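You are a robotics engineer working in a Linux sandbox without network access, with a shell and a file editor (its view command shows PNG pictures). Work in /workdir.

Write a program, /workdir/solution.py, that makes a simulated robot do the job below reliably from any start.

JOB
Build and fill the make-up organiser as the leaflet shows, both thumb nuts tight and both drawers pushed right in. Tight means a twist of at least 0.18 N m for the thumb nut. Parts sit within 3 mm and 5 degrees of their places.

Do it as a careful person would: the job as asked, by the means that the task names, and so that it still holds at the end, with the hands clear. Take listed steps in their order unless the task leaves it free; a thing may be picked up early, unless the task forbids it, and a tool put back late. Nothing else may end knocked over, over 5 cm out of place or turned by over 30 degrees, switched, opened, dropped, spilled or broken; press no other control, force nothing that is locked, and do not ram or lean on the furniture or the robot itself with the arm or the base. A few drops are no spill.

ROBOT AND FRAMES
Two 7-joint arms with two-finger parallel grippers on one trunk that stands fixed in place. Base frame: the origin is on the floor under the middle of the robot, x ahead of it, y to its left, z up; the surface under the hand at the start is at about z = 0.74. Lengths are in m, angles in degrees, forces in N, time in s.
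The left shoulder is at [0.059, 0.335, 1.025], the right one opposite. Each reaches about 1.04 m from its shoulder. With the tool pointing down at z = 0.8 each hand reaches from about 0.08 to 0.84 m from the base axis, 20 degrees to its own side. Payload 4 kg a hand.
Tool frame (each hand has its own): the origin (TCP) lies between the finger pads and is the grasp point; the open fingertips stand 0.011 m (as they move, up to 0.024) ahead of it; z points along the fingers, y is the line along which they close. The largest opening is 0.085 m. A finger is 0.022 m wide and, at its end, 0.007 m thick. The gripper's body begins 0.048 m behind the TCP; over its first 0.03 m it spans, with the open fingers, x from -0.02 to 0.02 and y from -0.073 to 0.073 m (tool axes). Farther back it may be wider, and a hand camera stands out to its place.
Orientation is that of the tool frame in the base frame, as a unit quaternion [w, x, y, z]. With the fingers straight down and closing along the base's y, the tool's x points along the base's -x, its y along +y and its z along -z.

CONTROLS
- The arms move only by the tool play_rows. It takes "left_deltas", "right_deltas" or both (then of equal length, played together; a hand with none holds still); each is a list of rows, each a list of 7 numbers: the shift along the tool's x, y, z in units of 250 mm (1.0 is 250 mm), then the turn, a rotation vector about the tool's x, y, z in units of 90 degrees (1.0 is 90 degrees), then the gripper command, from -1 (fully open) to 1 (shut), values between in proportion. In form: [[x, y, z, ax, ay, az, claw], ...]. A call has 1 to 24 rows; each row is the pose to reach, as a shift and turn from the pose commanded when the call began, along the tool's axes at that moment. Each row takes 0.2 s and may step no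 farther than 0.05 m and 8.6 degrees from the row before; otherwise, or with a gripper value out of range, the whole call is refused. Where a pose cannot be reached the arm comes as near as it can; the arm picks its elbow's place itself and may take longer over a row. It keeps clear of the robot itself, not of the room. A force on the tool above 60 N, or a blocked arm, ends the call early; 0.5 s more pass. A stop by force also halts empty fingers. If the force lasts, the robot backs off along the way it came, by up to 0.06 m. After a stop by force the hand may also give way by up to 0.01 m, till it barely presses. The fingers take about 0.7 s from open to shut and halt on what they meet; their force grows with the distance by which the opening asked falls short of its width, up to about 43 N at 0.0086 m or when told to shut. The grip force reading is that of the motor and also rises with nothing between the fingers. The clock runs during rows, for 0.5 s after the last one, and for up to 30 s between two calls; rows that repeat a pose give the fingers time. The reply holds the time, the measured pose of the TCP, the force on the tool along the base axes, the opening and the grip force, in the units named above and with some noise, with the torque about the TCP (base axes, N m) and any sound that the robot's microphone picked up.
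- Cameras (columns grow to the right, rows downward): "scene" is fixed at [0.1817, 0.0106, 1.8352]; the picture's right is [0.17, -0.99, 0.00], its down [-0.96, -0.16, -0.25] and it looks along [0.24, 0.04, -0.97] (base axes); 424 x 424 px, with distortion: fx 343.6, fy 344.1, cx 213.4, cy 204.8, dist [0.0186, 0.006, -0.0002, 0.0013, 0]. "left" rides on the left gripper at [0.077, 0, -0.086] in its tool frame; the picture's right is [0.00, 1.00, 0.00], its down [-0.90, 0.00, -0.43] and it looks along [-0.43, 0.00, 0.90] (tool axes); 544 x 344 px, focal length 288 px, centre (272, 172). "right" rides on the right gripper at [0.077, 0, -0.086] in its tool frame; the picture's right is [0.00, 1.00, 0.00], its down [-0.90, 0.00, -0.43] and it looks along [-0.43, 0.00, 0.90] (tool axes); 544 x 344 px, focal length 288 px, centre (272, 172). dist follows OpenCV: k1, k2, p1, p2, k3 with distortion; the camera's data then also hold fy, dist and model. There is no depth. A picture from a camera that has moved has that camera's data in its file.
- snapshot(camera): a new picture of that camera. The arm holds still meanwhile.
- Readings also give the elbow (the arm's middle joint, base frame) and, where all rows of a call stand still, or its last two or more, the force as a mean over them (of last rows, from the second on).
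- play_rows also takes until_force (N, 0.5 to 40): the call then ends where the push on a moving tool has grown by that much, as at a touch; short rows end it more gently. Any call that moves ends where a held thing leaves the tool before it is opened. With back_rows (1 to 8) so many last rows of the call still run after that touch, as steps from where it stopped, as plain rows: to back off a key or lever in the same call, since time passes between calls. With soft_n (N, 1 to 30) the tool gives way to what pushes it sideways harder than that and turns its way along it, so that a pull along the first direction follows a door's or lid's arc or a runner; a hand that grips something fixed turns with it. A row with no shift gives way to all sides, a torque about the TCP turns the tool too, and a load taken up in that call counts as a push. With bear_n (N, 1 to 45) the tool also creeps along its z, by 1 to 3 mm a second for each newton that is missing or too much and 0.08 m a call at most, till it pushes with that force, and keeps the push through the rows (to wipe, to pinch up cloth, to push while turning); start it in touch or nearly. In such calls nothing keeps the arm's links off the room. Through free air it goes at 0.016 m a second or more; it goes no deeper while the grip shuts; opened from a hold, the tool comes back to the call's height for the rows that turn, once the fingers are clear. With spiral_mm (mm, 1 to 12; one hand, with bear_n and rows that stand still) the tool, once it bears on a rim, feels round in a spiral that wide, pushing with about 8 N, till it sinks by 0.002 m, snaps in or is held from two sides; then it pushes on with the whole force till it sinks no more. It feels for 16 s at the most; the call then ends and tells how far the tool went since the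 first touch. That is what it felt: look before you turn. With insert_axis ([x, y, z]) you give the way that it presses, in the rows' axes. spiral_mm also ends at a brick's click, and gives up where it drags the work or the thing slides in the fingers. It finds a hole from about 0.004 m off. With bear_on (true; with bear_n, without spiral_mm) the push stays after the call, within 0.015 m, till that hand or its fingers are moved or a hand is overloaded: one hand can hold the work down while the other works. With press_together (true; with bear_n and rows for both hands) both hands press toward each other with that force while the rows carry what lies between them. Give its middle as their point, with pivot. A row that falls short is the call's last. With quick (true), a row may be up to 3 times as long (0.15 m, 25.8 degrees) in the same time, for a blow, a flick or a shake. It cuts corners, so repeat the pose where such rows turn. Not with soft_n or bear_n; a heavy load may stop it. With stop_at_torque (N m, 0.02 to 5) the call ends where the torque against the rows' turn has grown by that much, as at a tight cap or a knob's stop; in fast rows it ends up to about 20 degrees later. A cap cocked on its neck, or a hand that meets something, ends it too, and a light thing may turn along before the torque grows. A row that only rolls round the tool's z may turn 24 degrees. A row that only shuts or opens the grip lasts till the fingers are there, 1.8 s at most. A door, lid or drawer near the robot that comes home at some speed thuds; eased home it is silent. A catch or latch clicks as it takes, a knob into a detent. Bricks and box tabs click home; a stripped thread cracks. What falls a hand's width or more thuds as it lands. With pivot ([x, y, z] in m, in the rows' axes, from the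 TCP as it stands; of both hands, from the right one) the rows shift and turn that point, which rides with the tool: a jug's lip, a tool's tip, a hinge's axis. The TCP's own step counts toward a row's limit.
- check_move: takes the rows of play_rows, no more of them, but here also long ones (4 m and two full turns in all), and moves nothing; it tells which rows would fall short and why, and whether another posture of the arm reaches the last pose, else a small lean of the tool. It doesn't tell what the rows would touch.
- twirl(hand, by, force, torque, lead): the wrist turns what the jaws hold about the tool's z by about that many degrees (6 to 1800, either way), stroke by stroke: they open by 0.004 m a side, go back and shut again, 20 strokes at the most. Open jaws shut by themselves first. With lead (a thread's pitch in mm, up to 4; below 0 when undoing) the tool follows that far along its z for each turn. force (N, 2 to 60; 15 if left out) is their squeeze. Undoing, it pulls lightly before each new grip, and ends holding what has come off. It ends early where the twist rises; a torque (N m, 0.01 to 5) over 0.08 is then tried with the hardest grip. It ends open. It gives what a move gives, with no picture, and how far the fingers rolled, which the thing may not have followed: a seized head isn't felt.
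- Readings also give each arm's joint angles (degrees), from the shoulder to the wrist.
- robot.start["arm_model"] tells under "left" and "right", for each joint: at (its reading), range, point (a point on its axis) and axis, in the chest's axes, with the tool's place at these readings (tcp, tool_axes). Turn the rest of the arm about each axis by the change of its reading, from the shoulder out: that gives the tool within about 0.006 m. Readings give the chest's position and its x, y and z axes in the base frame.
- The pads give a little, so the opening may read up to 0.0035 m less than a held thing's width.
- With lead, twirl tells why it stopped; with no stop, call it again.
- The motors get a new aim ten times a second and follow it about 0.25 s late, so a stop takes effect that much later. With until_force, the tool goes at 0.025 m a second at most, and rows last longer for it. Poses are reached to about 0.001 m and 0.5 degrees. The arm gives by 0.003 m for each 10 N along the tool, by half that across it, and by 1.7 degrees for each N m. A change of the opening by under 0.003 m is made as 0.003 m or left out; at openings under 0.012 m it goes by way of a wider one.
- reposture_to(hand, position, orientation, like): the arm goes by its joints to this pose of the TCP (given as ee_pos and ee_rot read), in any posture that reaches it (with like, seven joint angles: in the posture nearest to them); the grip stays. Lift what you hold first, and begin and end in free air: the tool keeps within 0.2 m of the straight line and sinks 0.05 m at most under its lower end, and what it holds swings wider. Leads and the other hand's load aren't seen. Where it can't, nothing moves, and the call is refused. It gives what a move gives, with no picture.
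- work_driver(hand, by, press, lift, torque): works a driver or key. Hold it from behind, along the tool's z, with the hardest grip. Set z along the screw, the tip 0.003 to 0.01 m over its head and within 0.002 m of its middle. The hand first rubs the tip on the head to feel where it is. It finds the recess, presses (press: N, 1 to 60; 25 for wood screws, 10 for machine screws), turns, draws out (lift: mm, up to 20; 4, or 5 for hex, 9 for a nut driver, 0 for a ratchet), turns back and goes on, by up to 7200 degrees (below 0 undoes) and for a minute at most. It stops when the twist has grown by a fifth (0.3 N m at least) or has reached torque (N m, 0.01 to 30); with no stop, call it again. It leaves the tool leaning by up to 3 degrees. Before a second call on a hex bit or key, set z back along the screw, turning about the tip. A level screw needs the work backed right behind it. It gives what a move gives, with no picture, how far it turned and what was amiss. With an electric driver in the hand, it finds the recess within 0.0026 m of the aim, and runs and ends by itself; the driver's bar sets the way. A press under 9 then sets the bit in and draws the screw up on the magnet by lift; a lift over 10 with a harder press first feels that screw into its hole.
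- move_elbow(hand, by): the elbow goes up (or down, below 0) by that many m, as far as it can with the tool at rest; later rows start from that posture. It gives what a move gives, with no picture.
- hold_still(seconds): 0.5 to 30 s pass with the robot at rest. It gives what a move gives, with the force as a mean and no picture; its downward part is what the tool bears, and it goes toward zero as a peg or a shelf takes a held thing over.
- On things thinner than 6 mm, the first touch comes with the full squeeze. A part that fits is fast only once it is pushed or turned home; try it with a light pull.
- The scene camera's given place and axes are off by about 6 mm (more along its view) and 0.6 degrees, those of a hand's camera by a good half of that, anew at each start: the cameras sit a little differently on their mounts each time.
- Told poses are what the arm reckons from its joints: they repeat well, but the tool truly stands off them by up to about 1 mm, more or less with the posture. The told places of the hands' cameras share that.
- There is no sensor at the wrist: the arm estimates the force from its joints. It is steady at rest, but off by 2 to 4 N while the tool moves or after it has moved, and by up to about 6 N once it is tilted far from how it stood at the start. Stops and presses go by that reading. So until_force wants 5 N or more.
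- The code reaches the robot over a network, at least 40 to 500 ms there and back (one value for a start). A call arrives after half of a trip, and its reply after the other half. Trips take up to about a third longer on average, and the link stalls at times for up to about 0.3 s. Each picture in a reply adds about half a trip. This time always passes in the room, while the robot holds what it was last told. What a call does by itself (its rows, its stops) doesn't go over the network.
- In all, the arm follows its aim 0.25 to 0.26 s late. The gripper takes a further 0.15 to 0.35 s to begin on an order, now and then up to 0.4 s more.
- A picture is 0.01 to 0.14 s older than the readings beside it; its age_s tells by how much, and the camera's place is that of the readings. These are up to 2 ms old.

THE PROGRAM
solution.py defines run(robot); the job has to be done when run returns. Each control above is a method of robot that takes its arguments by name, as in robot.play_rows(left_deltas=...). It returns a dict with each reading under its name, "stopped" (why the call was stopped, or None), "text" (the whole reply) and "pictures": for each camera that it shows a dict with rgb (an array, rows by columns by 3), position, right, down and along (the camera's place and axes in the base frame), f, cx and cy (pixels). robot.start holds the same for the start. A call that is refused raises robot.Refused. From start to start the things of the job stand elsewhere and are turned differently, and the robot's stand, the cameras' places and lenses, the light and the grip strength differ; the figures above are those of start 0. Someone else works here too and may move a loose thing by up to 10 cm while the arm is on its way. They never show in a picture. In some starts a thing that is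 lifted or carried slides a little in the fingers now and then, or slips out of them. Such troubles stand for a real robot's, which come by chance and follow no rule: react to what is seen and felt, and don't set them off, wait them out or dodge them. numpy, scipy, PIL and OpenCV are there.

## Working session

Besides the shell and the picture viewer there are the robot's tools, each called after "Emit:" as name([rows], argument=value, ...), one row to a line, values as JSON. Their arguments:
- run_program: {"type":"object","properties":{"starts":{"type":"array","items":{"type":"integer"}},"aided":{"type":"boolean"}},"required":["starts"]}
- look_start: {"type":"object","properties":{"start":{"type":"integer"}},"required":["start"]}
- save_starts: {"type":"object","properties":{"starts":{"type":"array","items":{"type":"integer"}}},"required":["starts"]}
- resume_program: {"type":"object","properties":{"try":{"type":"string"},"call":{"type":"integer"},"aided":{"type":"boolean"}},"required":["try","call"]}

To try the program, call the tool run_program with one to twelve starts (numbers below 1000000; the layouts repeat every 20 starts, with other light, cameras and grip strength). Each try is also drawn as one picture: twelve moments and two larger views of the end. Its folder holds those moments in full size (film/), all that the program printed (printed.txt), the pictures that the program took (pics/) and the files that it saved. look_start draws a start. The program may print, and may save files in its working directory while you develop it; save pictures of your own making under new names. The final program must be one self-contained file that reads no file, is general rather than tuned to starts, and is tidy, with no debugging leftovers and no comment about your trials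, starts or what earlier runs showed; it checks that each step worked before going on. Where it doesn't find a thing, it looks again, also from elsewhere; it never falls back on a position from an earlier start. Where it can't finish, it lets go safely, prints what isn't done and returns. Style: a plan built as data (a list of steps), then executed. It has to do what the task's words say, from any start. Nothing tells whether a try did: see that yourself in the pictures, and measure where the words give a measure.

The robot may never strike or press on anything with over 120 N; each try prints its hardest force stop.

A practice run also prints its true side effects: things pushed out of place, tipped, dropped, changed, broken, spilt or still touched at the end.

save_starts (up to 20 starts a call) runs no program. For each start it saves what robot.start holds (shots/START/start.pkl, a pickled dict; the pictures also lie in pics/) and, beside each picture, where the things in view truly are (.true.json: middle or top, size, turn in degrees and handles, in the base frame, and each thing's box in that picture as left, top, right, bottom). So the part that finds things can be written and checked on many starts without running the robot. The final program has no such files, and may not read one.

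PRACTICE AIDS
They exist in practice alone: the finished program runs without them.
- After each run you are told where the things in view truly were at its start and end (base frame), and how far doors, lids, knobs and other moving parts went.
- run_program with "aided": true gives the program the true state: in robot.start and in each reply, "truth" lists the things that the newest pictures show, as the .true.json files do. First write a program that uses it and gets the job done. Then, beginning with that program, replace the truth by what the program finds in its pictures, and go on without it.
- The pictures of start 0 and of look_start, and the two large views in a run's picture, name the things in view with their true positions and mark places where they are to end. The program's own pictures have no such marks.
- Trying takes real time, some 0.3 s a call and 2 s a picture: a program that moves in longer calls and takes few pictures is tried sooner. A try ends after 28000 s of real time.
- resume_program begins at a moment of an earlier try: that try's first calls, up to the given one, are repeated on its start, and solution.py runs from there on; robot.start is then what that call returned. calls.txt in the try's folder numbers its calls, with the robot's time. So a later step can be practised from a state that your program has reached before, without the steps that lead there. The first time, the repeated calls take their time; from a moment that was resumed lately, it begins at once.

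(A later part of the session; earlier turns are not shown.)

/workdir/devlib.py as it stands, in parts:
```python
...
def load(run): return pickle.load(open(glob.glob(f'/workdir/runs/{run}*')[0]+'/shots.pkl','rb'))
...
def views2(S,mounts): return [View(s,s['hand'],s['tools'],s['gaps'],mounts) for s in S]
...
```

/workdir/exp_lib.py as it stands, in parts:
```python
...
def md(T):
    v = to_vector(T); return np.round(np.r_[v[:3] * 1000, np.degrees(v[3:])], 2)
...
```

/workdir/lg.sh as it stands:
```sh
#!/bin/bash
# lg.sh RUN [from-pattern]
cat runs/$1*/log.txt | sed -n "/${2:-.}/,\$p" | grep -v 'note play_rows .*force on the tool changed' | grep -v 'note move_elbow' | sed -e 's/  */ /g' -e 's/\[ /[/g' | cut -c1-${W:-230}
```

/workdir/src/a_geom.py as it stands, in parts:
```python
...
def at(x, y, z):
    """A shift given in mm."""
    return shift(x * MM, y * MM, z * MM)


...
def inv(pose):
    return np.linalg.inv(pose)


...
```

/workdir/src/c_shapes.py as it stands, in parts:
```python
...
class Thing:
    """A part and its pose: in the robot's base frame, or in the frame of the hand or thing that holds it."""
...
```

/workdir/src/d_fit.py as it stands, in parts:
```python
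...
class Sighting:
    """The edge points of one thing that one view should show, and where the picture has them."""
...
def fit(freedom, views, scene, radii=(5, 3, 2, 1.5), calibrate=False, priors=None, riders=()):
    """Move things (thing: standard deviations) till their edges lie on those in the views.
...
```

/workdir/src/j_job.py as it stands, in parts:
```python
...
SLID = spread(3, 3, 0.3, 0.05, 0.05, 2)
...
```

```bash
cd /workdir && cat src/k_fitting.py src/z_main.py
```

```text
# ---------------------------------------------------------------- putting parts in their seats

IN_PLACE = spread(1.5, 1.5, 3, 1.5, 1.5, 1.5)
TIGHT = 0.28
SNUG_TRIES = [(0, 0, yaw) for yaw in (0, 0, 0.5, -0.5, 1, -1)]
LOOSE_TRIES = [(0, 0, 0)] + [(1.3 * x, 1.3 * y, 0) for x, y in ((1, 0), (-1, 0), (0, 1), (0, -1), *product((1, -1), (1, -1)))]


class Step(NamedTuple):
    """A part, its seat on the base and the way from there into free air (mm), how it is put in and how brought home."""
    name: str
    kind: str
    seat: tuple
    way: tuple
    method: str
    finish: str = None
    colour: str = None


class Fitting:
    """One hand brings a part into its seat, while the other hand's camera watches."""

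    def __init__(self, job, hand, step, thing, symmetry):
        self.job, self.hand, self.step, self.thing, self.symmetry = job, hand, step, thing, symmetry
        self.arm = job.arms[hand]
        self.cameras = [hand]

    def run(self):
        """Do what is left to do, also after a mishap."""
        if self.thing.holder == self.hand:
            try:
                self.hover()
                getattr(self, self.step.method)()
            except Trouble:
                self.withdraw()
                raise
            checkpoint(self.job, "let go " + self.step.name)  #dbg
        if self.step.finish:
            getattr(self, self.step.finish)()
        self.confirm()

    def seat(self):
        return self.job.base.pose @ at(*self.step.seat)

    def tool(self, away):
        """The tool's pose when the part is `away` from its seat."""
        return self.seat() @ away @ self.symmetry @ inv(self.thing.pose)

    def away(self):
        """Where the part is, as seen from its seat."""
        return inv(self.seat()) @ self.thing.placed(self.job.rig.tools()) @ inv(self.symmetry)

    def height(self, x=0):
        """How many mm the part is above its seat, at this place along it."""
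        return apply(self.away(), (x * MM, 0, 0))[2] / MM

    def hover(self):
        """Bring the part to the outer end of its way, and the other hand's camera to where it sees that."""
        job, other = self.job, other_hand(self.hand)
        tools = [self.tool(at(*offset)) for offset in self.step.way]
        inner, outer = tools[0], tools[-1]
        tools.append(inner @ shift(z=-BACK))
        job.make_room(self.hand, tools)
        job.travel(self.hand, moved(outer, 0.012 * UP))
        if job.watch(other, self.thing, [inner @ self.thing.pose, outer @ self.thing.pose], tools):
            self.cameras = [other, self.hand]

    def withdraw(self):
        """Take a part that is still held back out along its way."""
        if self.thing.holder == self.hand and np.linalg.norm(self.away()[:3, 3]) < 0.12:
            way = np.array(self.step.way) * MM
            for start, end in zip(way, way[1:]):
                left = max((end - self.away()[:3, 3]) @ unit(end - start), 0)
                self.arm.feel(moved(self.arm.aimed(), self.seat()[:3, :3] @ unit(end - start) * left), 15)

    def track_base(self, views):
        job, base = self.job, self.job.base
        riders = [rider for rider in job.riders(base) if rider is not self.thing]
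        last = base.pose
        share = fit({base: SLID}, views, job.things, (4, 3, 2, 1.5), riders=riders)[base]
        if share < 0.65:
            starts = [last @ flat(x * MM, y * MM, 0, yaw) for x, y, yaw in product((-5, 0, 5), (-5, 0, 5), (-2, 0, 2))]
            share = best_fit(base, [base.pose] + starts, SLID, views, job.things, riders=riders)
        log("   base", round(share, 2), md(inv(last) @ base.pose))  #dbg
        if share < 0.5:
            base.pose = last
            job.doubt(base)
            raise Trouble("the base isn't where it was")

    def measure(self):
        views = self.job.look(*self.cameras)
        self.track_base(views)
        self.job.measure(self.hand, views, over_base=True)

    def advance(self, away):
        """Set the part on course, then move it on to `away` or till it meets something."""
        goal, now = self.tool(away), self.arm.aimed()
        left = (now - goal)[:3, 3] @ self.seat()[:3, :3]
        left = left * (np.abs(left) == np.abs(left).max())
        first = moved(goal, self.seat()[:3, :3] @ (left - np.clip(left, -0.002, 0.002)))
        rows = np.concatenate([between(now, first, 0.003), between(first, goal, 0.003)])
        stopped = self.arm.play(rows, free=away[2, 3] > 0.012, until_force=5)
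        log("   advance", md(away)[:3], "stopped" if stopped else "", md(self.away()), self.arm.reading("ft_force"))  #dbg

    def feel_in(self):
        """Feel round for the opening, bearing on the rim."""
        self.arm.bear(-UP, 8, spiral_mm=2)
        log("   spiral", md(self.away()), self.arm.reading("ft_force"))  #dbg

    def lower(self, offset, slack=2.2):
        """Lower the part to `offset` (mm); where it lands on a rim, feel for the opening."""
        enough, snug = max(offset[2], 0) + slack, self.thing.kind != "cup"
        for x, y, yaw in SNUG_TRIES if snug else LOOSE_TRIES:
            self.measure()
            if self.height() > enough:
                self.advance(at(*offset) @ at(x, y, 0) @ turn("z", yaw * 0.06 / max(self.thing.shape.radius, 0.06)))
            if self.height() > enough and snug:
                self.feel_in()
            if self.height() < enough:
                return
            self.arm.go(moved(self.arm.pose(), 0.004 * UP))
        raise Trouble(f"the {self.step.name} doesn't go in")

    def insert(self):
        """Lower the part down its way and let go."""
        for offset in self.step.way[::-1]:
            if self.height() > offset[2] + 2.2:
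                self.lower(offset)
        self.job.release(self.hand, self.job.base)

    def lay(self):
        """Thread the deck onto the stud by the hand, swing its far end onto the other stud, and lower it."""
        end = STUD_X * np.sign((self.symmetry @ inv(self.thing.pose))[0, 3])

        def ends(near, far):
            """The deck with its holes at these (y, z) from their seats."""
            slope_y, slope_z = np.degrees(np.subtract(near, far) / (2 * end))
            return at(end, *near) @ turn("z", slope_y) @ turn("y", -slope_z) @ at(-end, 0, 0)

        def swing(near, far, width):
            rows = [self.tool(ends((0, near), (width * share, far))) for share in (-1, -0.5, 0, 0.5, 1, 1, 0.5, 0, -0.5, -1, -1, 0)]
            self.arm.play(rows, free=False)

        for near, far in (((-4, 42), (-4, 42)), ((-4, 26), (-5, 29)), ((0, 21), (-3, 26)), ((0, 10), (-3, 20))):
            self.measure()
            self.advance(ends(near, far))
        if self.height(end) > 13:
            self.feel_in()
        for width in (3, 4, 5, 6):
            if self.height(end) > 13:
                raise Trouble("the deck doesn't go over the stud")
            swing(9, 16 - width, width)
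            self.measure()
            log("   ends", self.height(end), self.height(-end))  #dbg
            if self.height(-end) < 17.5 - width:
                break
        else:
            raise Trouble("the deck doesn't go over the far stud")
        self.advance(ends((0, -1), (0, -2)))
        if self.height(end) > 2.2:
            self.feel_in()
        self.measure()
        log("   ends", self.height(end), self.height(-end))  #dbg
        if self.height(-end) > 2.2:
            swing(0, -3, 2)
        self.job.release(self.hand, self.job.base)

    def thread(self):
        """Set the nut on its stud."""
        for offset in self.step.way[:0:-1]:
            self.lower(offset)
        self.lower((0, 0, 5), 4.5)
        self.arm.jaws(0.036)
        self.thing.holder, self.thing.pose = self.job.base, at(*self.step.seat) @ self.symmetry

    def tighten(self):
        """Spin the nut down till it is tight."""
        arm = self.arm
        self.job.park(other_hand(self.hand))
        self.cameras = [self.hand]
        for _ in range(8):
            yaw = yaw_of(inv(self.seat()) @ arm.aimed())
            arm.go(self.seat() @ flat(0, 0, 0.0055 + fingertip(0.026), yaw) @ turn("x", 180))
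            reason = arm.twirl(720, lead=1.0, torque=TIGHT)
            self.inspect()
            if reason and "torque asked" in reason:
                arm.go(arm.aimed() @ shift(z=-BACK), 0.015)
                return
        raise Trouble(f"the {self.step.name} doesn't get tight")

    def slide(self):
        """Start the drawer in its bay and let go of it."""
        inner, mouth, above = np.array(self.step.way)
        for offset in (above, mouth):
            self.measure()
            self.advance(at(*offset))
        for x, z in ((0, 0), (0, -0.7), (0, 0.7), (0.8, 0), (-0.8, 0), (0, -1.4)):
            self.measure()
            self.advance(at(*mouth + (x, 10, z)))
            self.measure()
            if self.away()[1, 3] / MM > mouth[1] + 8:
                break
            self.advance(at(*mouth))
        else:
            raise Trouble(f"{self.step.name} doesn't go into its bay")
        self.advance(at(*inner))
        self.measure()
        self.job.release(self.hand, self.job.base)

    def push(self):
        """Push the drawer by its knob, with shut fingers, till it stops."""
        job, pushes = self.job, pushes_of("drawer")
        clear = min(self.away()[1, 3] / MM, 0) - 4
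        berth = Berth(self.seat(), np.array([(0, -MM, 0), (0, clear * MM, 0)]) @ self.seat()[:3, :3].T)
        costs = np.array([job.planner.rate(hand, self.thing, pushes, berth) + (hand != self.hand) for hand in HANDS])
        if not np.isfinite(costs).any():
            raise Trouble(f"no hand gets at the knob of {self.step.name}")
        (side, index), = cheapest(costs, 1)
        hand, push = HANDS[side], pushes[index].pose
        arm = job.arms[hand]
        arm.jaws(0)
        job.make_room(hand, [self.seat() @ push])
        job.travel(hand, self.seat() @ at(0, clear, 0) @ push)
        log("   push", hand, md(push), md(self.away()))  #dbg
        met = arm.feel(self.seat() @ at(0, 1.5, 0) @ push)
        log("   pushed", met, md(inv(self.seat()) @ arm.pose() @ inv(push)), arm.reading("ft_force"))  #dbg
        self.thing.pose = inv(job.base.pose) @ self.seat() @ at(0, min((inv(self.seat()) @ arm.pose() @ inv(push))[1, 3] / MM, 0), 0)
        arm.go(self.seat() @ at(0, -8, 0) @ push)
        arm.go(arm.aimed() @ shift(z=-BACK), 0.015)

    def inspect(self):
        """Fit the part, let go of, to new pictures. Gives the share of its edges that were found."""
        job, thing = self.job, self.thing
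        views = job.look(*self.cameras)
        self.track_base(views)
        home = at(*self.step.seat) @ self.symmetry
        share = best_fit(thing, [home, thing.pose, home @ at(0, 0, 6)], IN_PLACE, views, job.things)
        log("   inspect", self.step.name, round(share, 2), md(self.away()))  #dbg
        return share

    def is_home(self):
        away, shape = self.away(), self.thing.shape
        feet = shape.corners[shape.corners[:, 2] == shape.low[2]]
        return (np.abs(apply(away, feet) - feet)[:, 2].max() < 0.0024 and away[2, 2] > np.cos(np.radians(4))
                and np.linalg.norm((apply(away, shape.middle) - shape.middle)[:2]) < 0.0026)

    def confirm(self):
        """Make sure that the part sits in its seat, with a second look from elsewhere if the first leaves doubt."""
        job, thing = self.job, self.thing
        share = self.inspect()
        if share < 0.5 or not self.is_home():
            self.cameras = [hand for hand in HANDS if job.watch(hand, thing, [thing.placed()])] or self.cameras
            share = self.inspect()
        if share >= 0.5 and thing.kind == "drawer" and not self.is_home():
            self.push()
            share = self.inspect()
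        if share < 0.5 or not self.is_home():
            thing.holder, thing.pose = None, thing.placed()
            if share < 0.5:
                job.doubt(thing)
            raise Trouble(f"the {self.step.name} doesn't sit in its place")
        thing.pose = at(*self.step.seat) @ self.symmetry
        job.seated[self.step.name] = thing


class Job(Handling):
    """Works through the steps of a plan."""

    def __init__(self, robot):
        super().__init__(robot)
        self.seated = {}
        self.fitting = None

    def memory(self):  #dbg
        return dict(holds={h: (tuple(g.grip), g.pose, g.share) for h, g in self.holds.items()}, area=self.planner.area, seated={k: self.things.index(t) for k, t in self.seated.items()}, doubted=[self.things.index(t) for t in self.doubted], fitting=self.fitting and (self.fitting.hand, self.fitting.step.name, self.things.index(self.fitting.thing), self.fitting.symmetry, self.fitting.cameras))  #dbg

    def berth(self, step):
        return Berth(self.base.pose @ at(*step.seat), np.array(step.way) * MM @ self.base.pose[:3, :3].T)

    def do(self, step):
        """Bring a part to its seat, by as many changes of grip and fresh starts as that takes."""
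        troubles = []
        checkpoint(self, step.name)  #dbg
        for _ in range(20):
            if step.name in self.seated:
                return
            try:
                self.settle_doubts()
                self.work_on(step)
            except Trouble as trouble:
                log("!! trouble", trouble)  #dbg
                checkpoint(self, "trouble")  #dbg
                troubles.append(trouble)
                if len(troubles) > 5:
                    raise
                self.recover()
        raise Trouble(f"the {step.name} didn't get to its place")

    def work_on(self, step):
        """Do the next thing that brings a step on."""
        hand = next((hand for hand in HANDS if self.load(hand)), None)
        berth = self.berth(step)
        if self.fitting and self.fitting.step is step and self.fitting.thing.holder is self.base:
            return self.fitting.run()
        if hand is None:
            loose = [thing for thing in self.things if thing.kind == step.kind and thing not in self.seated.values()
                     and step.colour in (None, thing.colour)]
            choice = self.planner.fetching(loose, berth)
            if choice is None:
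                return self.clear_way(loose[0], berth)
            return self.pick(*choice)
        thing = self.load(hand)
        grip, start = self.holds[hand].grip._replace(pose=inv(thing.pose)), thing.placed(self.rig.tools())
        if thing.kind != step.kind or step.colour not in (None, thing.colour):
            return self.put_aside(hand)
        target = (self.planner.seating(hand, thing, grip, start, berth)
                  or self.planner.detour(hand, thing, grip, start, self.planner.offers(thing, berth)))
        if target is None:
            raise Trouble(f"the {step.kind} can't be brought to its place in this grip")
        if isinstance(target, Meeting):
            self.hand_over(hand, target)
        elif target.way is LIFT:
            self.set_down(hand, target)
        else:
            checkpoint(self, "held " + step.name)  #dbg
            self.fitting = Fitting(self, hand, step, thing, inv(berth.pose) @ target.pose)
            self.fitting.run()

    def clear_way(self, thing, berth):
        """Pick up the loose thing that keeps a part from its seat."""
        loose = [other for other in self.things if other.holder is None and other.kind in STANDERS and other.kind != thing.kind]
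        for other in sorted(loose, key=lambda other: apart(other.pose, berth.pose)[0])[:3]:
            self.planner.ignored = [other]
            blocks = self.planner.fetching([thing], berth) is not None
            self.planner.ignored = []
            grips = grips_of(other.kind)
            costs = np.array([self.planner.rate(hand, other, grips, Berth(other.pose, LIFT)) for hand in HANDS])
            for side, index in cheapest(costs, 1) if blocks else []:
                return self.pick(HANDS[side], other, grips[index])
        raise Trouble(f"there is no way to bring a {thing.kind} to its place")

    def put_aside(self, hand):
        """Stand what a hand holds on a free spot well away from the organiser."""
        thing = self.load(hand)
        grip, start = self.holds[hand].grip._replace(pose=inv(thing.pose)), thing.placed(self.rig.tools())
        shunned = apply(self.base.pose, [(x, -0.07, 0) for x in (-0.12, 0, 0.12)])
        berth = self.planner.spot(hand, thing, grip, start, [(hand, grip)], shunned)
        if berth is None:
            raise Trouble(f"there is no free spot for the {thing.kind}")
        self.set_down(hand, berth)

    def let_go(self, hand):
        """Put down what a hand holds: where it came from, else on a free spot, else on what is below it."""
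        for way in (lambda: self.set_down(hand, Berth(self.origins[self.load(hand)], LIFT)), lambda: self.put_aside(hand)):
            if self.load(hand):
                with suppress(Trouble):
                    way()
        if self.load(hand):
            self.arms[hand].feel(moved(self.arms[hand].aimed(), -0.4 * UP), pace=0.005)
            self.release(hand)

    def stand_down(self):
        """Leave both hands empty and clear of everything."""
        for hand in HANDS:
            with suppress(Trouble):
                self.recover()
                self.let_go(hand)
                self.park(hand)


# ---------------------------------------------------------------- the plan

# What stands on the table: kind, colour, and what it carries where (mm).
STOCK = [
    *((kind, None, []) for kind in ("base", "deck", "leaflet")),
    ("panel rack", None, [(kind, (0, y, 8)) for kind, y in zip(("mirror", "divider"), RACKED_PANELS)]),
    ("wall rack", None, [("wall", (x, 2.5, 15)) for x in RACKED_WALLS]),
    *((kind, None, []) for kind in ("cup", "cup", "drawer", "drawer")),
    ("lipstick", "red", []), ("lipstick", "orange", []), ("nut", None, []), ("nut", None, []), ("lipstick", "black", []),
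]


def rising(*heights):
    return tuple((0, 0, height) for height in heights)


PLAN = [
    *(Step(f"wall {number}", "wall", (x, 0, 0), rising(-1, 13), "insert") for number, x in enumerate(WALL_X, 1)),
    Step("mirror panel", "mirror", (0, MIRROR_Y, 0), rising(-1, 43, 80), "insert"),
    Step("divider", "divider", (0, DIVIDER_Y, 0), rising(-1, 43, 80), "insert"),
    Step("deck", "deck", (0, DECK_Y, DECK_Z), ((0, 0, -1), (0, 0, 21), (0, -4, 28), (0, -4, 42)), "lay"),
    *(Step(f"thumb nut {number}", "nut", (x, DECK_Y, DECK_Z + SHEET), rising(0, 16, 30), "thread", "tighten")
      for number, x in enumerate((-STUD_X, STUD_X), 1)),
    *(Step(f"drawer {number}", "drawer", (x, -23.5, 0), ((0, -41.5, 0.6), (0, -69, 0.6), (0, -69, 25)), "slide", "push")
      for number, x in enumerate((-86, 86), 1)),
    *(Step(f"cup {number}", "cup", (x, 30, 0), rising(-1, 81), "insert") for number, x in enumerate((-86, 86), 1)),
    *(Step(f"{colour} lipstick", "lipstick", (x, DECK_Y, -WELL_DEPTH), rising(-1, 58), "insert", colour=colour)
      for colour, x in zip(("red", "orange", "black"), WELL_X)),
]


def run(robot):
    job = Job(robot)
    try:
        job.survey(STOCK)
        for step in PLAN:
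            job.do(step)
    except Trouble as trouble:
        print(f"Stopped, as {trouble}. Not done:", ", ".join(step.name for step in PLAN if step.name not in job.seated))
    job.stand_down()
```

```bash
cd /workdir && ls runs | tail -8 && ./lg.sh 019_start6 "checkpoint.*drawer 2" | head -40; cat exp_lib.py exp_main.py mk.py vw.py
```

```text
013_start0
014_start0
015_start0
016_start0
017_start0
018_start0
019_start1
019_start6
491| == checkpoint drawer 2 clock 1144.3 real 567
495| refit drawer 0.74 [-0.61 0.44 0. 0.01 -0. -0.16]
498| doubt drawer green
498| !! trouble the fingers met something on their way to the drawer
498| == checkpoint trouble clock 1155.7 real 571
511| refind drawer 0.55 0.77 [514.16 454.32 778.01 25.2 178.23 -0. ] moved [0.82 -1.64 38. -1.07 -179.99 0.01]
511| !! trouble there is no way to bring a drawer to its place
511| == checkpoint trouble clock 1180.4 real 581
511| !! trouble there is no way to bring a drawer to its place
511| == checkpoint trouble clock 1180.4 real 582
511| !! trouble there is no way to bring a drawer to its place
511| == checkpoint trouble clock 1180.4 real 584
511| !! trouble there is no way to bring a drawer to its place
511| == checkpoint trouble clock 1180.4 real 585
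511| !! trouble there is no way to bring a drawer to its place
511| == checkpoint trouble clock 1180.4 real 586
511| Traceback (most recent call last):
 File "solution.py", line 2309, in script
 if step.name not in job.seated: job.do(step)
 ~~~~~~^^^^^^
 File "solution.py", line 2134, in do
 self.work_on(step)
 ~~~~~~~~~~~~^^^^^^
 File "solution.py", line 2155, in work_on
 return self.clear_way(loose[0], berth)
 ~~~~~~~~~~~~~~^^^^^^^^^^^^^^^^^
 File "solution.py", line 2185, in clear_way
 raise Trouble(f"there is no way to bring a {thing.kind} to its place")
<run_path>.Trouble: there is no way to bring a drawer to its place



import pickle, time, zlib, base64, traceback
np.set_printoptions(suppress=True, linewidth=200, precision=2)
DEV = dict(calls=0, shots=[], job=None, log=[], t0=time.time(), states={})
def log(*a):
    line = ' '.join(str(x) for x in a); DEV['log'].append(line)
    with open('log.txt', 'a') as f: f.write('%d| %s\n' % (DEV['calls'], line))
def md(T):
    v = to_vector(T); return np.round(np.r_[v[:3] * 1000, np.degrees(v[3:])], 2)
def called(rig, control, arguments):
    DEV['calls'] += 1; r = rig.readings
    notes = [l for l in r['text'].split('\n') if l.strip() and not l.startswith(('left_', 'right_', 'chest', 'clock', 'left joints', 'right joints'))]
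    h = arguments.get('hand') or ('left' if 'left_deltas' in arguments else 'right' if 'right_deltas' in arguments else None)
    with open('calls.log', 'a') as f:
        f.write('%d %.1f %s %s %s' % (DEV['calls'], r['clock'], control, h, {k: (len(v) if 'deltas' in k else v) for k, v in arguments.items() if k not in ('hand', 'position', 'orientation', 'like')}))
        if h: f.write(' p%s F%s M%s g%s/%s q%s' % (np.round(np.array(r[h + '_ee_pos']) * 1000, 1).tolist(), r[h + '_ft_force'], r[h + '_wrist_torque'], r[h + '_finger_gap'], r[h + '_finger_force'], [round(q) for q in r[h + '_joint angles']]))
        f.write(' %s %s\n' % (r['stopped'] or '', notes or ''))
    if notes and not all('touch' in n or 'commanded pose lies' in n for n in notes): log('   note', control, h, r['stopped'], notes)
def frozen(things):
    return [(t.kind, t.colour, t.pose.copy(), things.index(t.holder) if isinstance(t.holder, Thing) else t.holder) for t in things]
def pictured(views):
    for v in views:
        DEV['calls'] += 1
        DEV['shots'].append(dict(rgb=v.rgb.astype(np.uint8), f=v.focal, cx=v.centre[0] + .5, cy=v.centre[1] + .5, hand=v.hand, tools=v.tools, gaps=v.gaps, call=DEV['calls'], mounts=dict(v.mounts), things=frozen(DEV['job'].things) if DEV['job'] else [], tag=''))
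def checkpoint(job, tag):
    DEV['states'][DEV['calls']] = dict(tag=tag, things=frozen(job.things), mounts=dict(job.rig.mounts), arms={h: (a.offset, a.aim, a.claw) for h, a in job.rig.arms.items()}, model=DEV['model'], extra=job.memory())
    log('== checkpoint', tag, 'clock', job.rig.readings['clock'], 'real %.0f' % (time.time() - DEV['t0']))
def save():
    pickle.dump(DEV['shots'], open('shots.pkl', 'wb')); pickle.dump(DEV['states'], open('states.pkl', 'wb'))
def make_job(robot):
    state = pickle.loads(zlib.decompress(base64.b64decode(STATE)))
    if state: robot.start.update(state['model'])
    DEV['model'] = {k: robot.start[k] for k in ('arm_model', 'chest position')}
    job = DEV['job'] = Job(robot)
    if state:
        DEV['calls'] = state['call']
        job.things += [Thing(k, p, c) for k, c, p, h in state['things']]
        for t, (k, c, p, h) in zip(job.things, state['things']): t.holder = job.things[h] if isinstance(h, int) else h
        job.base = job.things[0]; job.planner.level = job.base.pose[2, 3] - .016; job.rig.mounts.update(state['mounts'])
        for h, (o, aim, claw) in state['arms'].items(): a = job.arms[h]; a.offset, a.aim, a.claw = o, aim, claw
        e = state['extra']; job.planner.area = e['area']; job.seated = {k: job.things[i] for k, i in e['seated'].items()}
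        if 'doubted' in e: job.holds = {h: Hold(Grip(*g), p, s) for h, (g, p, s) in e['holds'].items()}; job.doubted = [job.things[i] for i in e['doubted']]
        if e.get('fitting'):
            h, n, i, sym, cams = e['fitting']; job.fitting = Fitting(job, h, next(s for s in PLAN if s.name == n), job.things[i], sym); job.fitting.cameras = cams
        job.origins = {t: t.placed(job.rig.tools()) for t in job.things}
    return job
def script(job):
    job.recover()
    if job.base is None: job.survey(STOCK)
    try:
        for step in PLAN:
            if step.name not in job.seated: job.do(step)
        checkpoint(job, 'end')
    except Trouble as e:
        log(traceback.format_exc()); print(step.name, repr(e))
    job.stand_down()
def run(robot):
    job = make_job(robot)
    try: script(job)
    except Exception as e:
        log(traceback.format_exc()); print(repr(e))
    save()
"""mk.py [experiment.py] [resume=TRY:CALL]  -> solution.py (dev build); mk.py final -> final build"""
import sys,glob,pickle,base64,zlib,re
src=''.join(open(f).read() for f in sorted(glob.glob('/workdir/src/*.py')))
args=sys.argv[1:]
if args==['final']:
    out='\n'.join(l for l in src.split('\n') if not l.rstrip().endswith('#dbg'))
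    out=re.sub(r'\n{3,}(?=    )','\n\n',out)
else:
    out=src+open('/workdir/exp_lib.py').read()
    state=None
    for a in args:
        if a.startswith('resume='):
            run,call=a[7:].split(':'); S=pickle.load(open(glob.glob(f'/workdir/runs/{run}*')[0]+'/states.pkl','rb'))
            state=S[int(call)]; state['call']=int(call); print('resume at',state['tag'])
    out+='STATE = %r\n'%(base64.b64encode(zlib.compress(pickle.dumps(state))).decode())
    out+=open('/workdir/exp_main.py').read()
    for a in args:
        if a.endswith('.py'): out+=open(a).read()
open('/workdir/solution.py','w').write(out); compile(out,'solution.py','exec')
"""vw.py RUN call[:kind[:zoom[:pad]]]...  overlay of the model (as it was at the NEXT look, or that look with suffix b) on pictures"""
from devlib import *
S=load(sys.argv[1]); ims=[]
def world(s):
    th=[Thing(k,p,c) for k,c,p,h in s['things']]
    for t,(k,c,p,h) in zip(th,s['things']): t.holder=th[h] if isinstance(h,int) else h
    return th
for a in sys.argv[2:]:
    f=a.split(':'); before=f[0].endswith('b'); c=int(f[0].rstrip('b')); i=min(range(len(S)),key=lambda i:abs(S[i]['call']-c)); s=S[i]
    nxt=next((x for x in S[i:] if x['call']>s['call']+1),s); th=world(s if before else nxt); v=views2([s],s['mounts'])[0]
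    kind=f[1] if len(f)>1 else ''; z=int(f[2]) if len(f)>2 else 1; pad=int(f[3]) if len(f)>3 else 30
    sel=[t for t in th if t.kind==kind]
    if sel:
        sel=[min(sel,key=lambda t:min(np.linalg.norm(t.placed(v.tools)[:3,3]-v.tools[h][:3,3]) for h in HANDS))]
        px=v.project(apply(sel[0].placed(v.tools),sel[0].shape.surface(.01))); lo=np.maximum(px.min(0)-pad,0).astype(int)*z; hi=np.maximum(px.max(0)+pad,5).astype(int)*z
    im=draw(v,[t for t in th if len(t.shape.points) and (t in sel or t.kind=='base' or t.holder is th[0] or not kind)] if kind!='raw' else [],th,z=z,crop=False)[::-1,::-1]
    if sel: im=im[lo[1]:hi[1],lo[0]:hi[0]]
    ims.append(im)
sheet_out(ims,W=max(1100,min(1660,sum(i.shape[1]+4 for i in ims))))
```

```bash
cd /workdir && grep -E '^(49[0-9]|50[0-2]) ' runs/019_start6/calls.log | cut -c1-330; ./lg.sh 019_start6 | grep -E 'grasp' | tail -4; python vw.py 019_start6 495:drawer:3:60 495:raw:1
```

```text
492 1146.8 play_rows left {'left_deltas': 1} p[588.1, 200.1, 842.4] F[0.1, -1.5, -0.6] M[0.14, 0.16, 0.02] g0.032/0.0 q[16, 43, 4, 82, -4, 55, -19]  
493 1150.5 play_rows left {'left_deltas': 15} p[502.1, 415.5, 825.6] F[0.9, -0.5, 0.9] M[0.01, 0.16, 0.06] g0.032/0.0 q[2, 36, 20, 104, -17, 44, -48]  
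494 1151.7 hold_still None {'seconds': 0.5}  
496 1152.7 play_rows left {'left_deltas': 1} p[501.3, 416.5, 820.1] F[0.7, -1.0, 0.7] M[0.06, 0.23, 0.05] g0.032/0.0 q[2, 36, 20, 104, -18, 43, -47]  
497 1154.7 play_rows left {'left_deltas': 9, 'until_force': 8} p[502.2, 416.0, 801.1] F[0.6, -0.8, 1.3] M[0.3, 0.24, -0.03] g0.032/0.1 q[2, 38, 19, 105, -19, 40, -47] stopped in row 6 (left hand): the force on the tool changed by as much as was asked; the commanded pose now lies on the row's line, as far along as the tool got ["
498 1155.7 play_rows left {'left_deltas': 2} p[501.3, 415.5, 820.2] F[-1.0, -1.5, -0.5] M[0.14, -0.08, -0.1] g0.032/0.0 q[2, 36, 20, 104, -18, 42, -47]  
499 1160.4 play_rows right {'right_deltas': 19} p[384.4, -579.0, 1110.5] F[0.6, 3.1, 0.1] M[-0.19, -0.07, -0.44] g0.0853/0.1 q[-50, 1, 2, 100, -22, 66, 59]  
500 1162.0 play_rows left {'left_deltas': 1} p[501.2, 416.0, 819.8] F[-0.6, -1.4, -0.4] M[0.19, 0.0, -0.1] g0.0853/0.1 q[2, 36, 20, 104, -18, 42, -47]  
501 1163.9 play_rows left {'left_deltas': 6} p[509.2, 451.5, 979.2] F[-0.7, -1.5, -0.2] M[0.17, 0.05, 0.08] g0.0853/0.0 q[5, 22, 24, 94, -4, 60, -42]  
502 1165.0 hold_still None {'seconds': 0.5}  
335| grasp right nut err [0.51 0.52 0.06 -0.07 0.14 -0.12] gap 0.0256 26 [0. 0. 26.83 0. 180. 0. ]
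357| grasp left nut err [-0.85 -0.1 -0.02 -0.17 -0. -0.16] gap 0.026 26 [0. 0. 26.83 46.59 173.87 0. ]
408| grasp right nut err [0.44 -0.19 0.04 0. -0.13 0.15] gap 0.0248 26 [0. 0. 26.83 46.59 -173.87 -0. ]
456| grasp left drawer err [-0.15 -0.26 -0.44 -0.09 0.15 0.22] gap 0.0149 15 [0. -42. 36.27 127.28 127.28 0. ]
```

View /workdir/tmp/m.png

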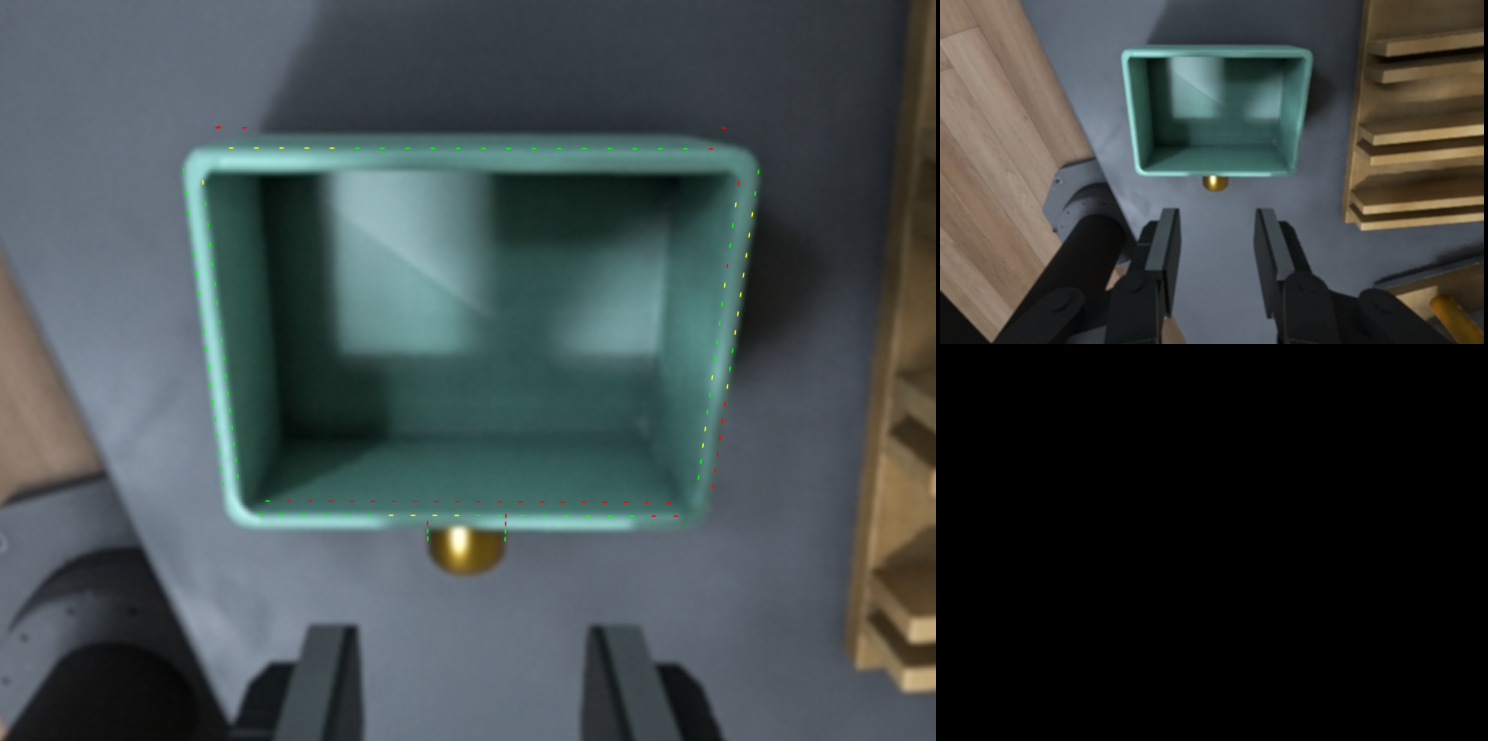

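```bash
cd /workdir && cat devlib.py && cat > t26.py <<'EOF'
from devlib import *
S=load('019_start6'); 
def world(s):
    th=[Thing(k,p,c) for k,c,p,h in s['things']]
    for t,(k,c,p,h) in zip(th,s['things']): t.holder=th[h] if isinstance(h,int) else h
    return th
s=[x for x in S if x['call']==495][0]; th=world(s); v=views2([s],s['mounts'])[0]
d=[t for t in th if t.kind=='drawer' and t.holder is None][0]; p0=d.pose
sg=Sighting(d,v,th); print(np.unique(sg.groups,return_counts=True))
ims=[]
for dx,dy in product((-2,0,2),(-2,0,2)):
    d.pose=p0@at(dx,dy,0); sh=fit({d:SLID},[v],th,(4,3,2,1.5))[d]; print(dx,dy,round(sh,2),md(inv(p0)@d.pose))
EOF
OMP_NUM_THREADS=1 python t26.py
```

```text
import glob,pickle,sys,time
from PIL import Image
for f in sorted(glob.glob('/workdir/src/*.py')): exec(compile(open(f).read(),f,'exec'),globals())
np.set_printoptions(precision=3,suppress=True,linewidth=180)
def quat_R(q): return Rotation.from_quat([q[1],q[2],q[3],q[0]]).as_matrix()
def load(run): return pickle.load(open(glob.glob(f'/workdir/runs/{run}*')[0]+'/shots.pkl','rb'))
def camT(p):
    return frame(p['position'],Rotation.from_matrix(np.array([p['right'],p['down'],p['along']]).T).as_matrix())
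def toolT(r,h): return frame(r[h+'_ee_pos'],quat_R(r[h+'_ee_rot']))
def told_mounts(S):
    M={}
    for h in HANDS:
        v=[to_vector(inv(CAMERA_MOUNT)@inv(toolT(s['read'],h))@camT(s)) for s in S if s['hand']==h]
        if v: M[h]=CAMERA_MOUNT@from_vector(np.mean(v,0))
    return M
def mkviews(S,M,mounts):
    V=[]
    for s in S:
        h=s['hand']
        if h+'_ee_pos' in s['read']:
            tools={k:toolT(s['read'],k) for k in HANDS}; gaps={k:s['read'][k+'_finger_gap'] for k in HANDS}
        else:
            tools={k:shift(0,0,3) for k in HANDS}; gaps={k:0.085 for k in HANDS}
        tools[h]=camT(s)@inv(M[h]); V.append(View(s,h,tools,gaps,mounts))
    return V
def mmdeg(T): v=to_vector(T); return np.r_[v[:3]*1000,np.degrees(v[3:])]
def draw(view,things,scene=(),z=3,crop=True,found=True):
    im=cv2.resize(view.rgb.astype(np.uint8),None,fx=z,fy=z,interpolation=cv2.INTER_CUBIC); allp=[]
    for t in things:
        s=Sighting(t,view,list(scene)+[o for o in things if o not in scene])
        if not len(s.points): continue
        s.search(2); m=s.misses(); allp.append(s.pixels)
        for p,a,e,st in zip(s.pixels,s.along,m,s.strength):
            c=(0,255,0) if st>0 and abs(e)<0.5 else (255,255,0) if st>0 and abs(e)<1 else (255,0,0)
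            p0=((p-a*0.7+.5)*z-.5)*16;p1=((p+a*0.7+.5)*z-.5)*16
            cv2.line(im,tuple(int(x) for x in p0),tuple(int(x) for x in p1),c,1,cv2.LINE_AA,4)
    if crop and allp:
        P=np.vstack(allp); lo=np.maximum(P.min(0)-15,0).astype(int)*z; hi=(P.max(0)+15).astype(int)*z
        im=im[lo[1]:hi[1],lo[0]:hi[0]]
    return im[::-1,::-1]
def sheet_out(ims,out='/workdir/tmp/m.png',W=1700):
    x=y=0;rh=0;pos=[]
    for i in ims:
        if x+i.shape[1]>W and x>0: x=0;y+=rh+4;rh=0
        pos.append((x,y));x+=i.shape[1]+4;rh=max(rh,i.shape[0])
    C=Image.new('RGB',(W,y+rh))
    for i,p in zip(ims,pos): C.paste(Image.fromarray(np.ascontiguousarray(i)),p)
    C.save(out)
def views2(S,mounts): return [View(s,s['hand'],s['tools'],s['gaps'],mounts) for s in S]
def per_line(thing,views,scene=(),radius=2,only=None,minn=8):
    acc={}
    for v in views:
        s=Sighting(thing,v,list(scene))
        if not len(s.points): continue
        s.search(radius); m=s.misses(); J=s.slopes(s.relative)[:,:3]
        for g,j,e,st in zip(s.groups,J,m,s.strength):
            if st>0.5: acc.setdefault(g,[]).append(np.r_[j*MM,e])
    out={}
    for g in sorted(acc):
        a=np.array(acc[g])
        if len(a)<minn: continue
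        w=np.ones(len(a))
        for k in range(8):
            x=np.linalg.solve((a[:,:3]*w[:,None]).T@a[:,:3]+np.eye(3)*0.02*len(a),(a[:,:3]*w[:,None]).T@a[:,3]); r=a[:,3]-a[:,:3]@x; w=1/(1+(r/0.5)**2)
        ln=thing.shape.lines[g-1] if g-1<len(thing.shape.lines) else g
        out[g]=(ln,x,len(a),np.median(np.abs(r)))
    return out
def report(out):
    for g,(ln,x,n,r) in out.items():
        print(g,(str(np.round(ln[0],1))+str(np.round(ln[1],1))).replace(' ',',').replace(',,',',').replace(',,',',') if not np.isscalar(ln) else '',np.round(x,2),n,'%.2f'%r)
def survey(n):
    d=f'/workdir/runs/{"009" if n<10 else "010"}_start{n}'
    S=pickle.load(open(d+'/shots.pkl','rb')); T=pickle.load(open(d+'/truth.pkl','rb'))
    return views2(S,{h:CAMERA_MOUNT.copy() for h in HANDS}),T
KIND={'organiser base':'base','stepped wall panel':'wall','mirror panel':'mirror','slotted divider':'divider','deck board':'deck','small drawer':'drawer','brush cup':'cup','lipstick':'lipstick','thumb nut':'nut'}
def truth_things(T):
    out=[]
    for t in T:
        k=KIND[t['name']]; x,y,_=t['centre']; z={'base':.756,'wall':.755,'mirror':.748,'divider':.748,'deck':.751}.get(k,.74)
        P=flat(x,y-.0012,z,t['yaw'])@shift(0,{'wall':-.001,'drawer':.0075}.get(k,0))
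        if not any(o.kind==k and apart(o.pose,P)[0]<.004 for o in out): out.append(Thing(k,P))
    return out
(array([   1,    2,    3,    4,    5,    6,    7,    8,   10, 2005, 2011, 2015, 2017]), array([20, 18, 18, 18, 20, 20, 17, 17, 20,  1,  1,  3,  4]))Traceback (most recent call last):
  File "/workdir/t26.py", line 12, in <module>
    d.pose=p0@at(dx,dy,0); sh=fit({d:SLID},[v],th,(4,3,2,1.5))[d]; print(dx,dy,round(sh,2),md(inv(p0)@d.pose))
                                                                                           ^^
NameError: name 'md' is not defined. Did you mean: 'd'?
```

```bash
cd /workdir && echo "def md(T): return np.round(mmdeg(T),2)
def world(s):
    th=[Thing(k,p,c) for k,c,p,h in s['things']]
    for t,(k,c,p,h) in zip(th,s['things']): t.holder=th[h] if isinstance(h,int) else h
    return th" >> devlib.py && OMP_NUM_THREADS=1 python t26.py
```

```text
(array([   1,    2,    3,    4,    5,    6,    7,    8,   10, 2005, 2011, 2015, 2017]), array([20, 18, 18, 18, 20, 20, 17, 17, 20,  1,  1,  3,  4]))
-2 -2 0.84 [-0.63 -2.04 -0.09  0.05 -0.01 -0.15]
-2 0 0.74 [-0.61  0.44  0.    0.01 -0.   -0.14]
-2 2 0.6 [-0.58  2.21  0.03  0.   -0.   -0.15]
0 -2 0.84 [-0.64 -2.04 -0.1   0.04 -0.01 -0.15]
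0 0 0.74 [-0.61  0.44  0.    0.01 -0.   -0.16]
0 2 0.6 [-0.58  2.21  0.03  0.   -0.   -0.17]
2 -2 0.61 [ 2.   -2.01 -0.06  0.04 -0.   -0.29]
2 0 0.34 [2.34 0.17 0.03 0.01 0.   0.97]
2 2 0.41 [ 2.06  2.12  0.02 -0.    0.   -0.2 ]
```

```bash
cd /workdir && grep -E '^(24[0-9]|25[0-6]) ' runs/019_start1/calls.log | sed -e 's/F\[.*\] g/ g/' | cut -c1-150; python - <<'EOF'
import pickle
S=pickle.load(open('/workdir/runs/019_start1/states.pkl','rb')); m=list(S.values())[0]['model']['arm_model']['left']; print(m['range'])
EOF
for r in 019_start1 019_start6 018_start0 017_start0; do grep -o 'q\[[^]]*\]' runs/$r/calls.log | tr -d 'q[],' | awk '{if ($3>60||$3<-60) n++; t++} END {print n,t}'; done
```

```text
240 386.9 play_rows right {'right_deltas': 3} p[590.0, -148.7, 846.5]  g0.0048/36.4 q[-150, -55, -145, 64, -30, 80, 0]  
241 388.0 hold_still None {'seconds': 0.5}  
243 393.2 play_rows right {'right_deltas': 20} p[609.8, 10.6, 955.9]  g0.0048/36.3 q[-140, -55, -133, 46, -47, 91, -83]  
244 394.2 play_rows right {'right_deltas': 2} p[610.2, 10.4, 916.3]  g0.0048/36.4 q[-138, -56, -132, 51, -48, 86, -80]  
245 396.4 move_elbow right {'by': 0.3} p[610.1, 10.2, 916.6]  g0.0048/36.7 q[-152, -51, -173, 52, -16, 76, -94]  ['right hand out of reach, approached
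246 401.2 play_rows left {'left_deltas': 20} p[584.3, 160.5, 1009.2]  g0.0853/0.0 q[-162, -46, -138, 59, -53, 104, 25]  
247 402.6 play_rows left {'left_deltas': 7} p[635.9, 220.7, 997.8]  g0.0853/0.1 q[-175, -59, -131, 47, -74, 118, 7]  ['left hand out of reach, approac
248 403.6 move_elbow left {'by': 0.3} p[635.8, 220.3, 997.9]  g0.0853/0.0 q[-175, -59, -131, 47, -74, 118, 7]  ['left hand out of reach, approached as
249 404.4 play_rows left {'left_deltas': 3} p[636.6, 223.4, 989.8]  g0.0853/0.0 q[-176, -60, -131, 48, -75, 117, 7]  ['left hand out of reach, approac
250 405.3 move_elbow left {'by': 0.3} p[636.6, 223.3, 989.8]  g0.0853/0.2 q[-176, -59, -131, 48, -75, 117, 7]  ['left hand out of reach, approached as
251 406.2 play_rows left {'left_deltas': 3} p[637.6, 225.8, 986.7]  g0.0853/0.1 q[-176, -60, -130, 49, -76, 117, 7]  ['left hand out of reach, approac
252 407.1 move_elbow left {'by': 0.3} p[637.3, 225.2, 986.6]  g0.0853/0.0 q[-175, -60, -130, 49, -76, 117, 8]  ['left hand out of reach, approached as
253 409.1 play_rows left {'left_deltas': 7} p[542.7, 171.9, 1020.1]  g0.0853/0.0 q[-128, -32, -104, 100, -64, 74, 37]  
254 411.3 move_elbow left {'by': 0.3} p[543.2, 171.8, 1020.2]  g0.0853/0.0 q[-151, -19, -143, 101, -45, 56, 24]  ['left hand out of reach, approached 
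255 412.4 hold_still None {'seconds': 0.5}  
[[-175.0, 175.0], [-126.0, 126.0], [-175.0, 175.0], [2.0, 145.0], [-175.0, 175.0], [-117.0, 117.0], [-175.0, 175.0]]
406 416
45 252
 330
5 49
```

```bash
cd /workdir && head -14 runs/019_start1/calls.log | sed -e 's/F\[.*\] g/ g/' | cut -c1-200; echo; grep -n 'q\[' runs/019_start6/calls.log | awk -F'q\\[' '{split($2,a,","); if (a[3]>60||a[3]<-60) print $0}' | sed -e 's/F\[.*\] g/ g/' | cut -c1-140 | awk 'NR%6==1'; python - <<'EOF'
import pickle,glob
for n in range(20):
    s=pickle.load(open(f'/workdir/shots/{n}/start.pkl','rb')); print(n,[round(x) for x in s['left_joint angles']],[round(x) for x in s['right_joint angles']])
EOF
```

```text
1 1.2 play_rows left {'left_deltas': 3} p[440.4, 130.1, 1129.7]  g0.0853/0.0 q[3, 20, -38, 71, 12, 93, 142]  
2 6.1 reposture_to left {} p[387.4, 580.3, 1109.4]  g0.0853/0.1 q[-45, 1, 8, 100, -22, 65, 59]  
3 7.1 play_rows right {'right_deltas': 2} p[458.6, -291.5, 1130.2]  g0.0853/0.0 q[-42, 31, -84, 76, 31, 98, 144]  
4 12.2 reposture_to right {} p[387.2, -580.2, 1109.6]  g0.0853/0.0 q[-58, 1, -6, 99, -22, 65, 59]  
5 14.4 play_rows left {'left_deltas': 7} p[587.4, 478.7, 1109.3]  g0.0853/0.1 q[-22, 15, -1, 83, -10, 59, 24]  
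6 15.5 hold_still None {'seconds': 0.5}  
8 17.9 play_rows left {'left_deltas': 8} p[338.2, 479.6, 1108.6]  g0.0853/0.0 q[-35, -15, 8, 113, -17, 64, 48]  
9 19.0 hold_still None {'seconds': 0.5}  
11 22.0 play_rows left {'left_deltas': 11} p[338.0, 118.7, 1110.4]  g0.0853/0.1 q[-26, -18, -58, 106, -1, 62, -34]  
12 23.8 move_elbow left {'by': 0.3} p[338.2, 119.1, 1110.4]  g0.0853/0.1 q[2, -10, -43, 106, 13, 64, -50]  ['left hand out of reach, approached as far as the arm can: row 1']
13 24.9 hold_still None {'seconds': 0.5}  
15 27.3 play_rows left {'left_deltas': 8} p[588.5, 119.9, 1109.6]  g0.0853/0.1 q[3, 23, -39, 76, 32, 66, -46]  
16 28.4 hold_still None {'seconds': 0.5}  
18 33.2 play_rows left {'left_deltas': 20} p[411.6, 107.8, 1122.3]  g0.0853/0.1 q[-28, 12, -84, 95, 32, 72, 77]  

14:18 34.2 play_rows left {'left_deltas': 20} p[402.5, 108.7, 1122.1]  g0.0853/0.0 q[-15, 3, -62, 96, 21, 68, 92]  
31:41 71.8 play_rows right {'right_deltas': 7} p[363.2, -79.5, 1118.5]  g0.0853/0.1 q[-103, -1, -152, 97, 18, 68, 126]  
48:64 143.9 play_rows right {'right_deltas': 4} p[680.2, 17.0, 870.9]  g0.0853/0.1 q[-145, -63, -133, 50, -62, 79, -15]  
66:87 186.7 play_rows right {'right_deltas': 1} p[641.8, 54.3, 941.8]  g0.0853/0.0 q[-142, -50, -136, 83, -92, 71, -15]  
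103:142 257.6 play_rows right {'right_deltas': 19} p[385.0, -579.6, 1107.3]  g0.0853/0.0 q[-162, -10, -95, 98, -35, 73, 74]  
135:189 326.9 play_rows right {'right_deltas': 1} p[663.4, -173.7, 970.5]  g0.02/0.0 q[-170, -40, -149, 87, -74, 71, 42]  
143:199 341.2 play_rows right {'right_deltas': 2} p[612.8, -144.4, 938.5]  g0.0048/24.2 q[-143, -39, -146, 77, -20, 61, -9]  
157:217 369.0 move_elbow right {'by': 0.3} p[387.1, -580.1, 1108.9]  g0.02/0.0 q[-123, 11, -81, 98, -7, 62, 46]  ['right hand out of reach, 
0 [-9, 26, -37, 84, 16, 76, 150] [-37, 39, -66, 83, 36, 81, 150]
1 [2, 21, -37, 85, 13, 78, 140] [-43, 33, -83, 86, 33, 89, 141]
2 [7, 20, -30, 85, 10, 78, 143] [-33, 36, -57, 83, 31, 77, 154]
3 [33, 42, -7, 36, 5, 102, 143] [29, 39, 70, 81, -36, 84, -140]
4 [-25, 25, -47, 79, 18, 84, 159] [-13, 16, -46, 86, 11, 83, 146]
5 [-5, 28, -36, 80, 16, 77, 149] [-27, 28, -61, 84, 24, 82, 146]
6 [10, 23, -31, 83, 12, 77, 139] [-23, 18, -59, 88, 16, 83, 143]
7 [39, 18, -5, 89, 2, 73, 136] [23, 24, 52, 93, -19, 73, -148]
8 [16, 35, -26, 56, 14, 92, 143] [-38, 31, -76, 82, 30, 90, 143]
9 [14, 36, -30, 59, 17, 89, 141] [-43, 37, -85, 90, 37, 87, 137]
10 [1, 24, -42, 82, 16, 80, 137] [30, 27, 52, 87, -22, 76, -156]
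11 [-3, 18, -40, 82, 12, 84, 143] [-16, 30, -50, 86, 24, 74, 144]
12 [-44, 29, -76, 91, 29, 82, 146] [-7, 31, -44, 80, 22, 77, 143]
13 [-6, 14, -37, 86, 8, 83, 149] [-36, 39, -80, 90, 39, 84, 134]
14 [-14, 18, -52, 83, 15, 86, 142] [-42, 38, -84, 91, 38, 86, 136]
15 [50, 20, 7, 86, -3, 74, 137] [-53, 37, -92, 92, 37, 90, 139]
16 [-6, 30, -40, 82, 20, 75, 145] [-28, 29, -64, 83, 26, 84, 144]
17 [35, 26, -19, 85, 8, 71, 125] [19, 14, 53, 88, -12, 84, -145]
18 [15, 22, -23, 79, 9, 80, 141] [-48, 38, -89, 93, 39, 87, 136]
19 [-8, 27, -39, 81, 17, 78, 149] [-15, 31, -50, 85, 24, 75, 143]
```

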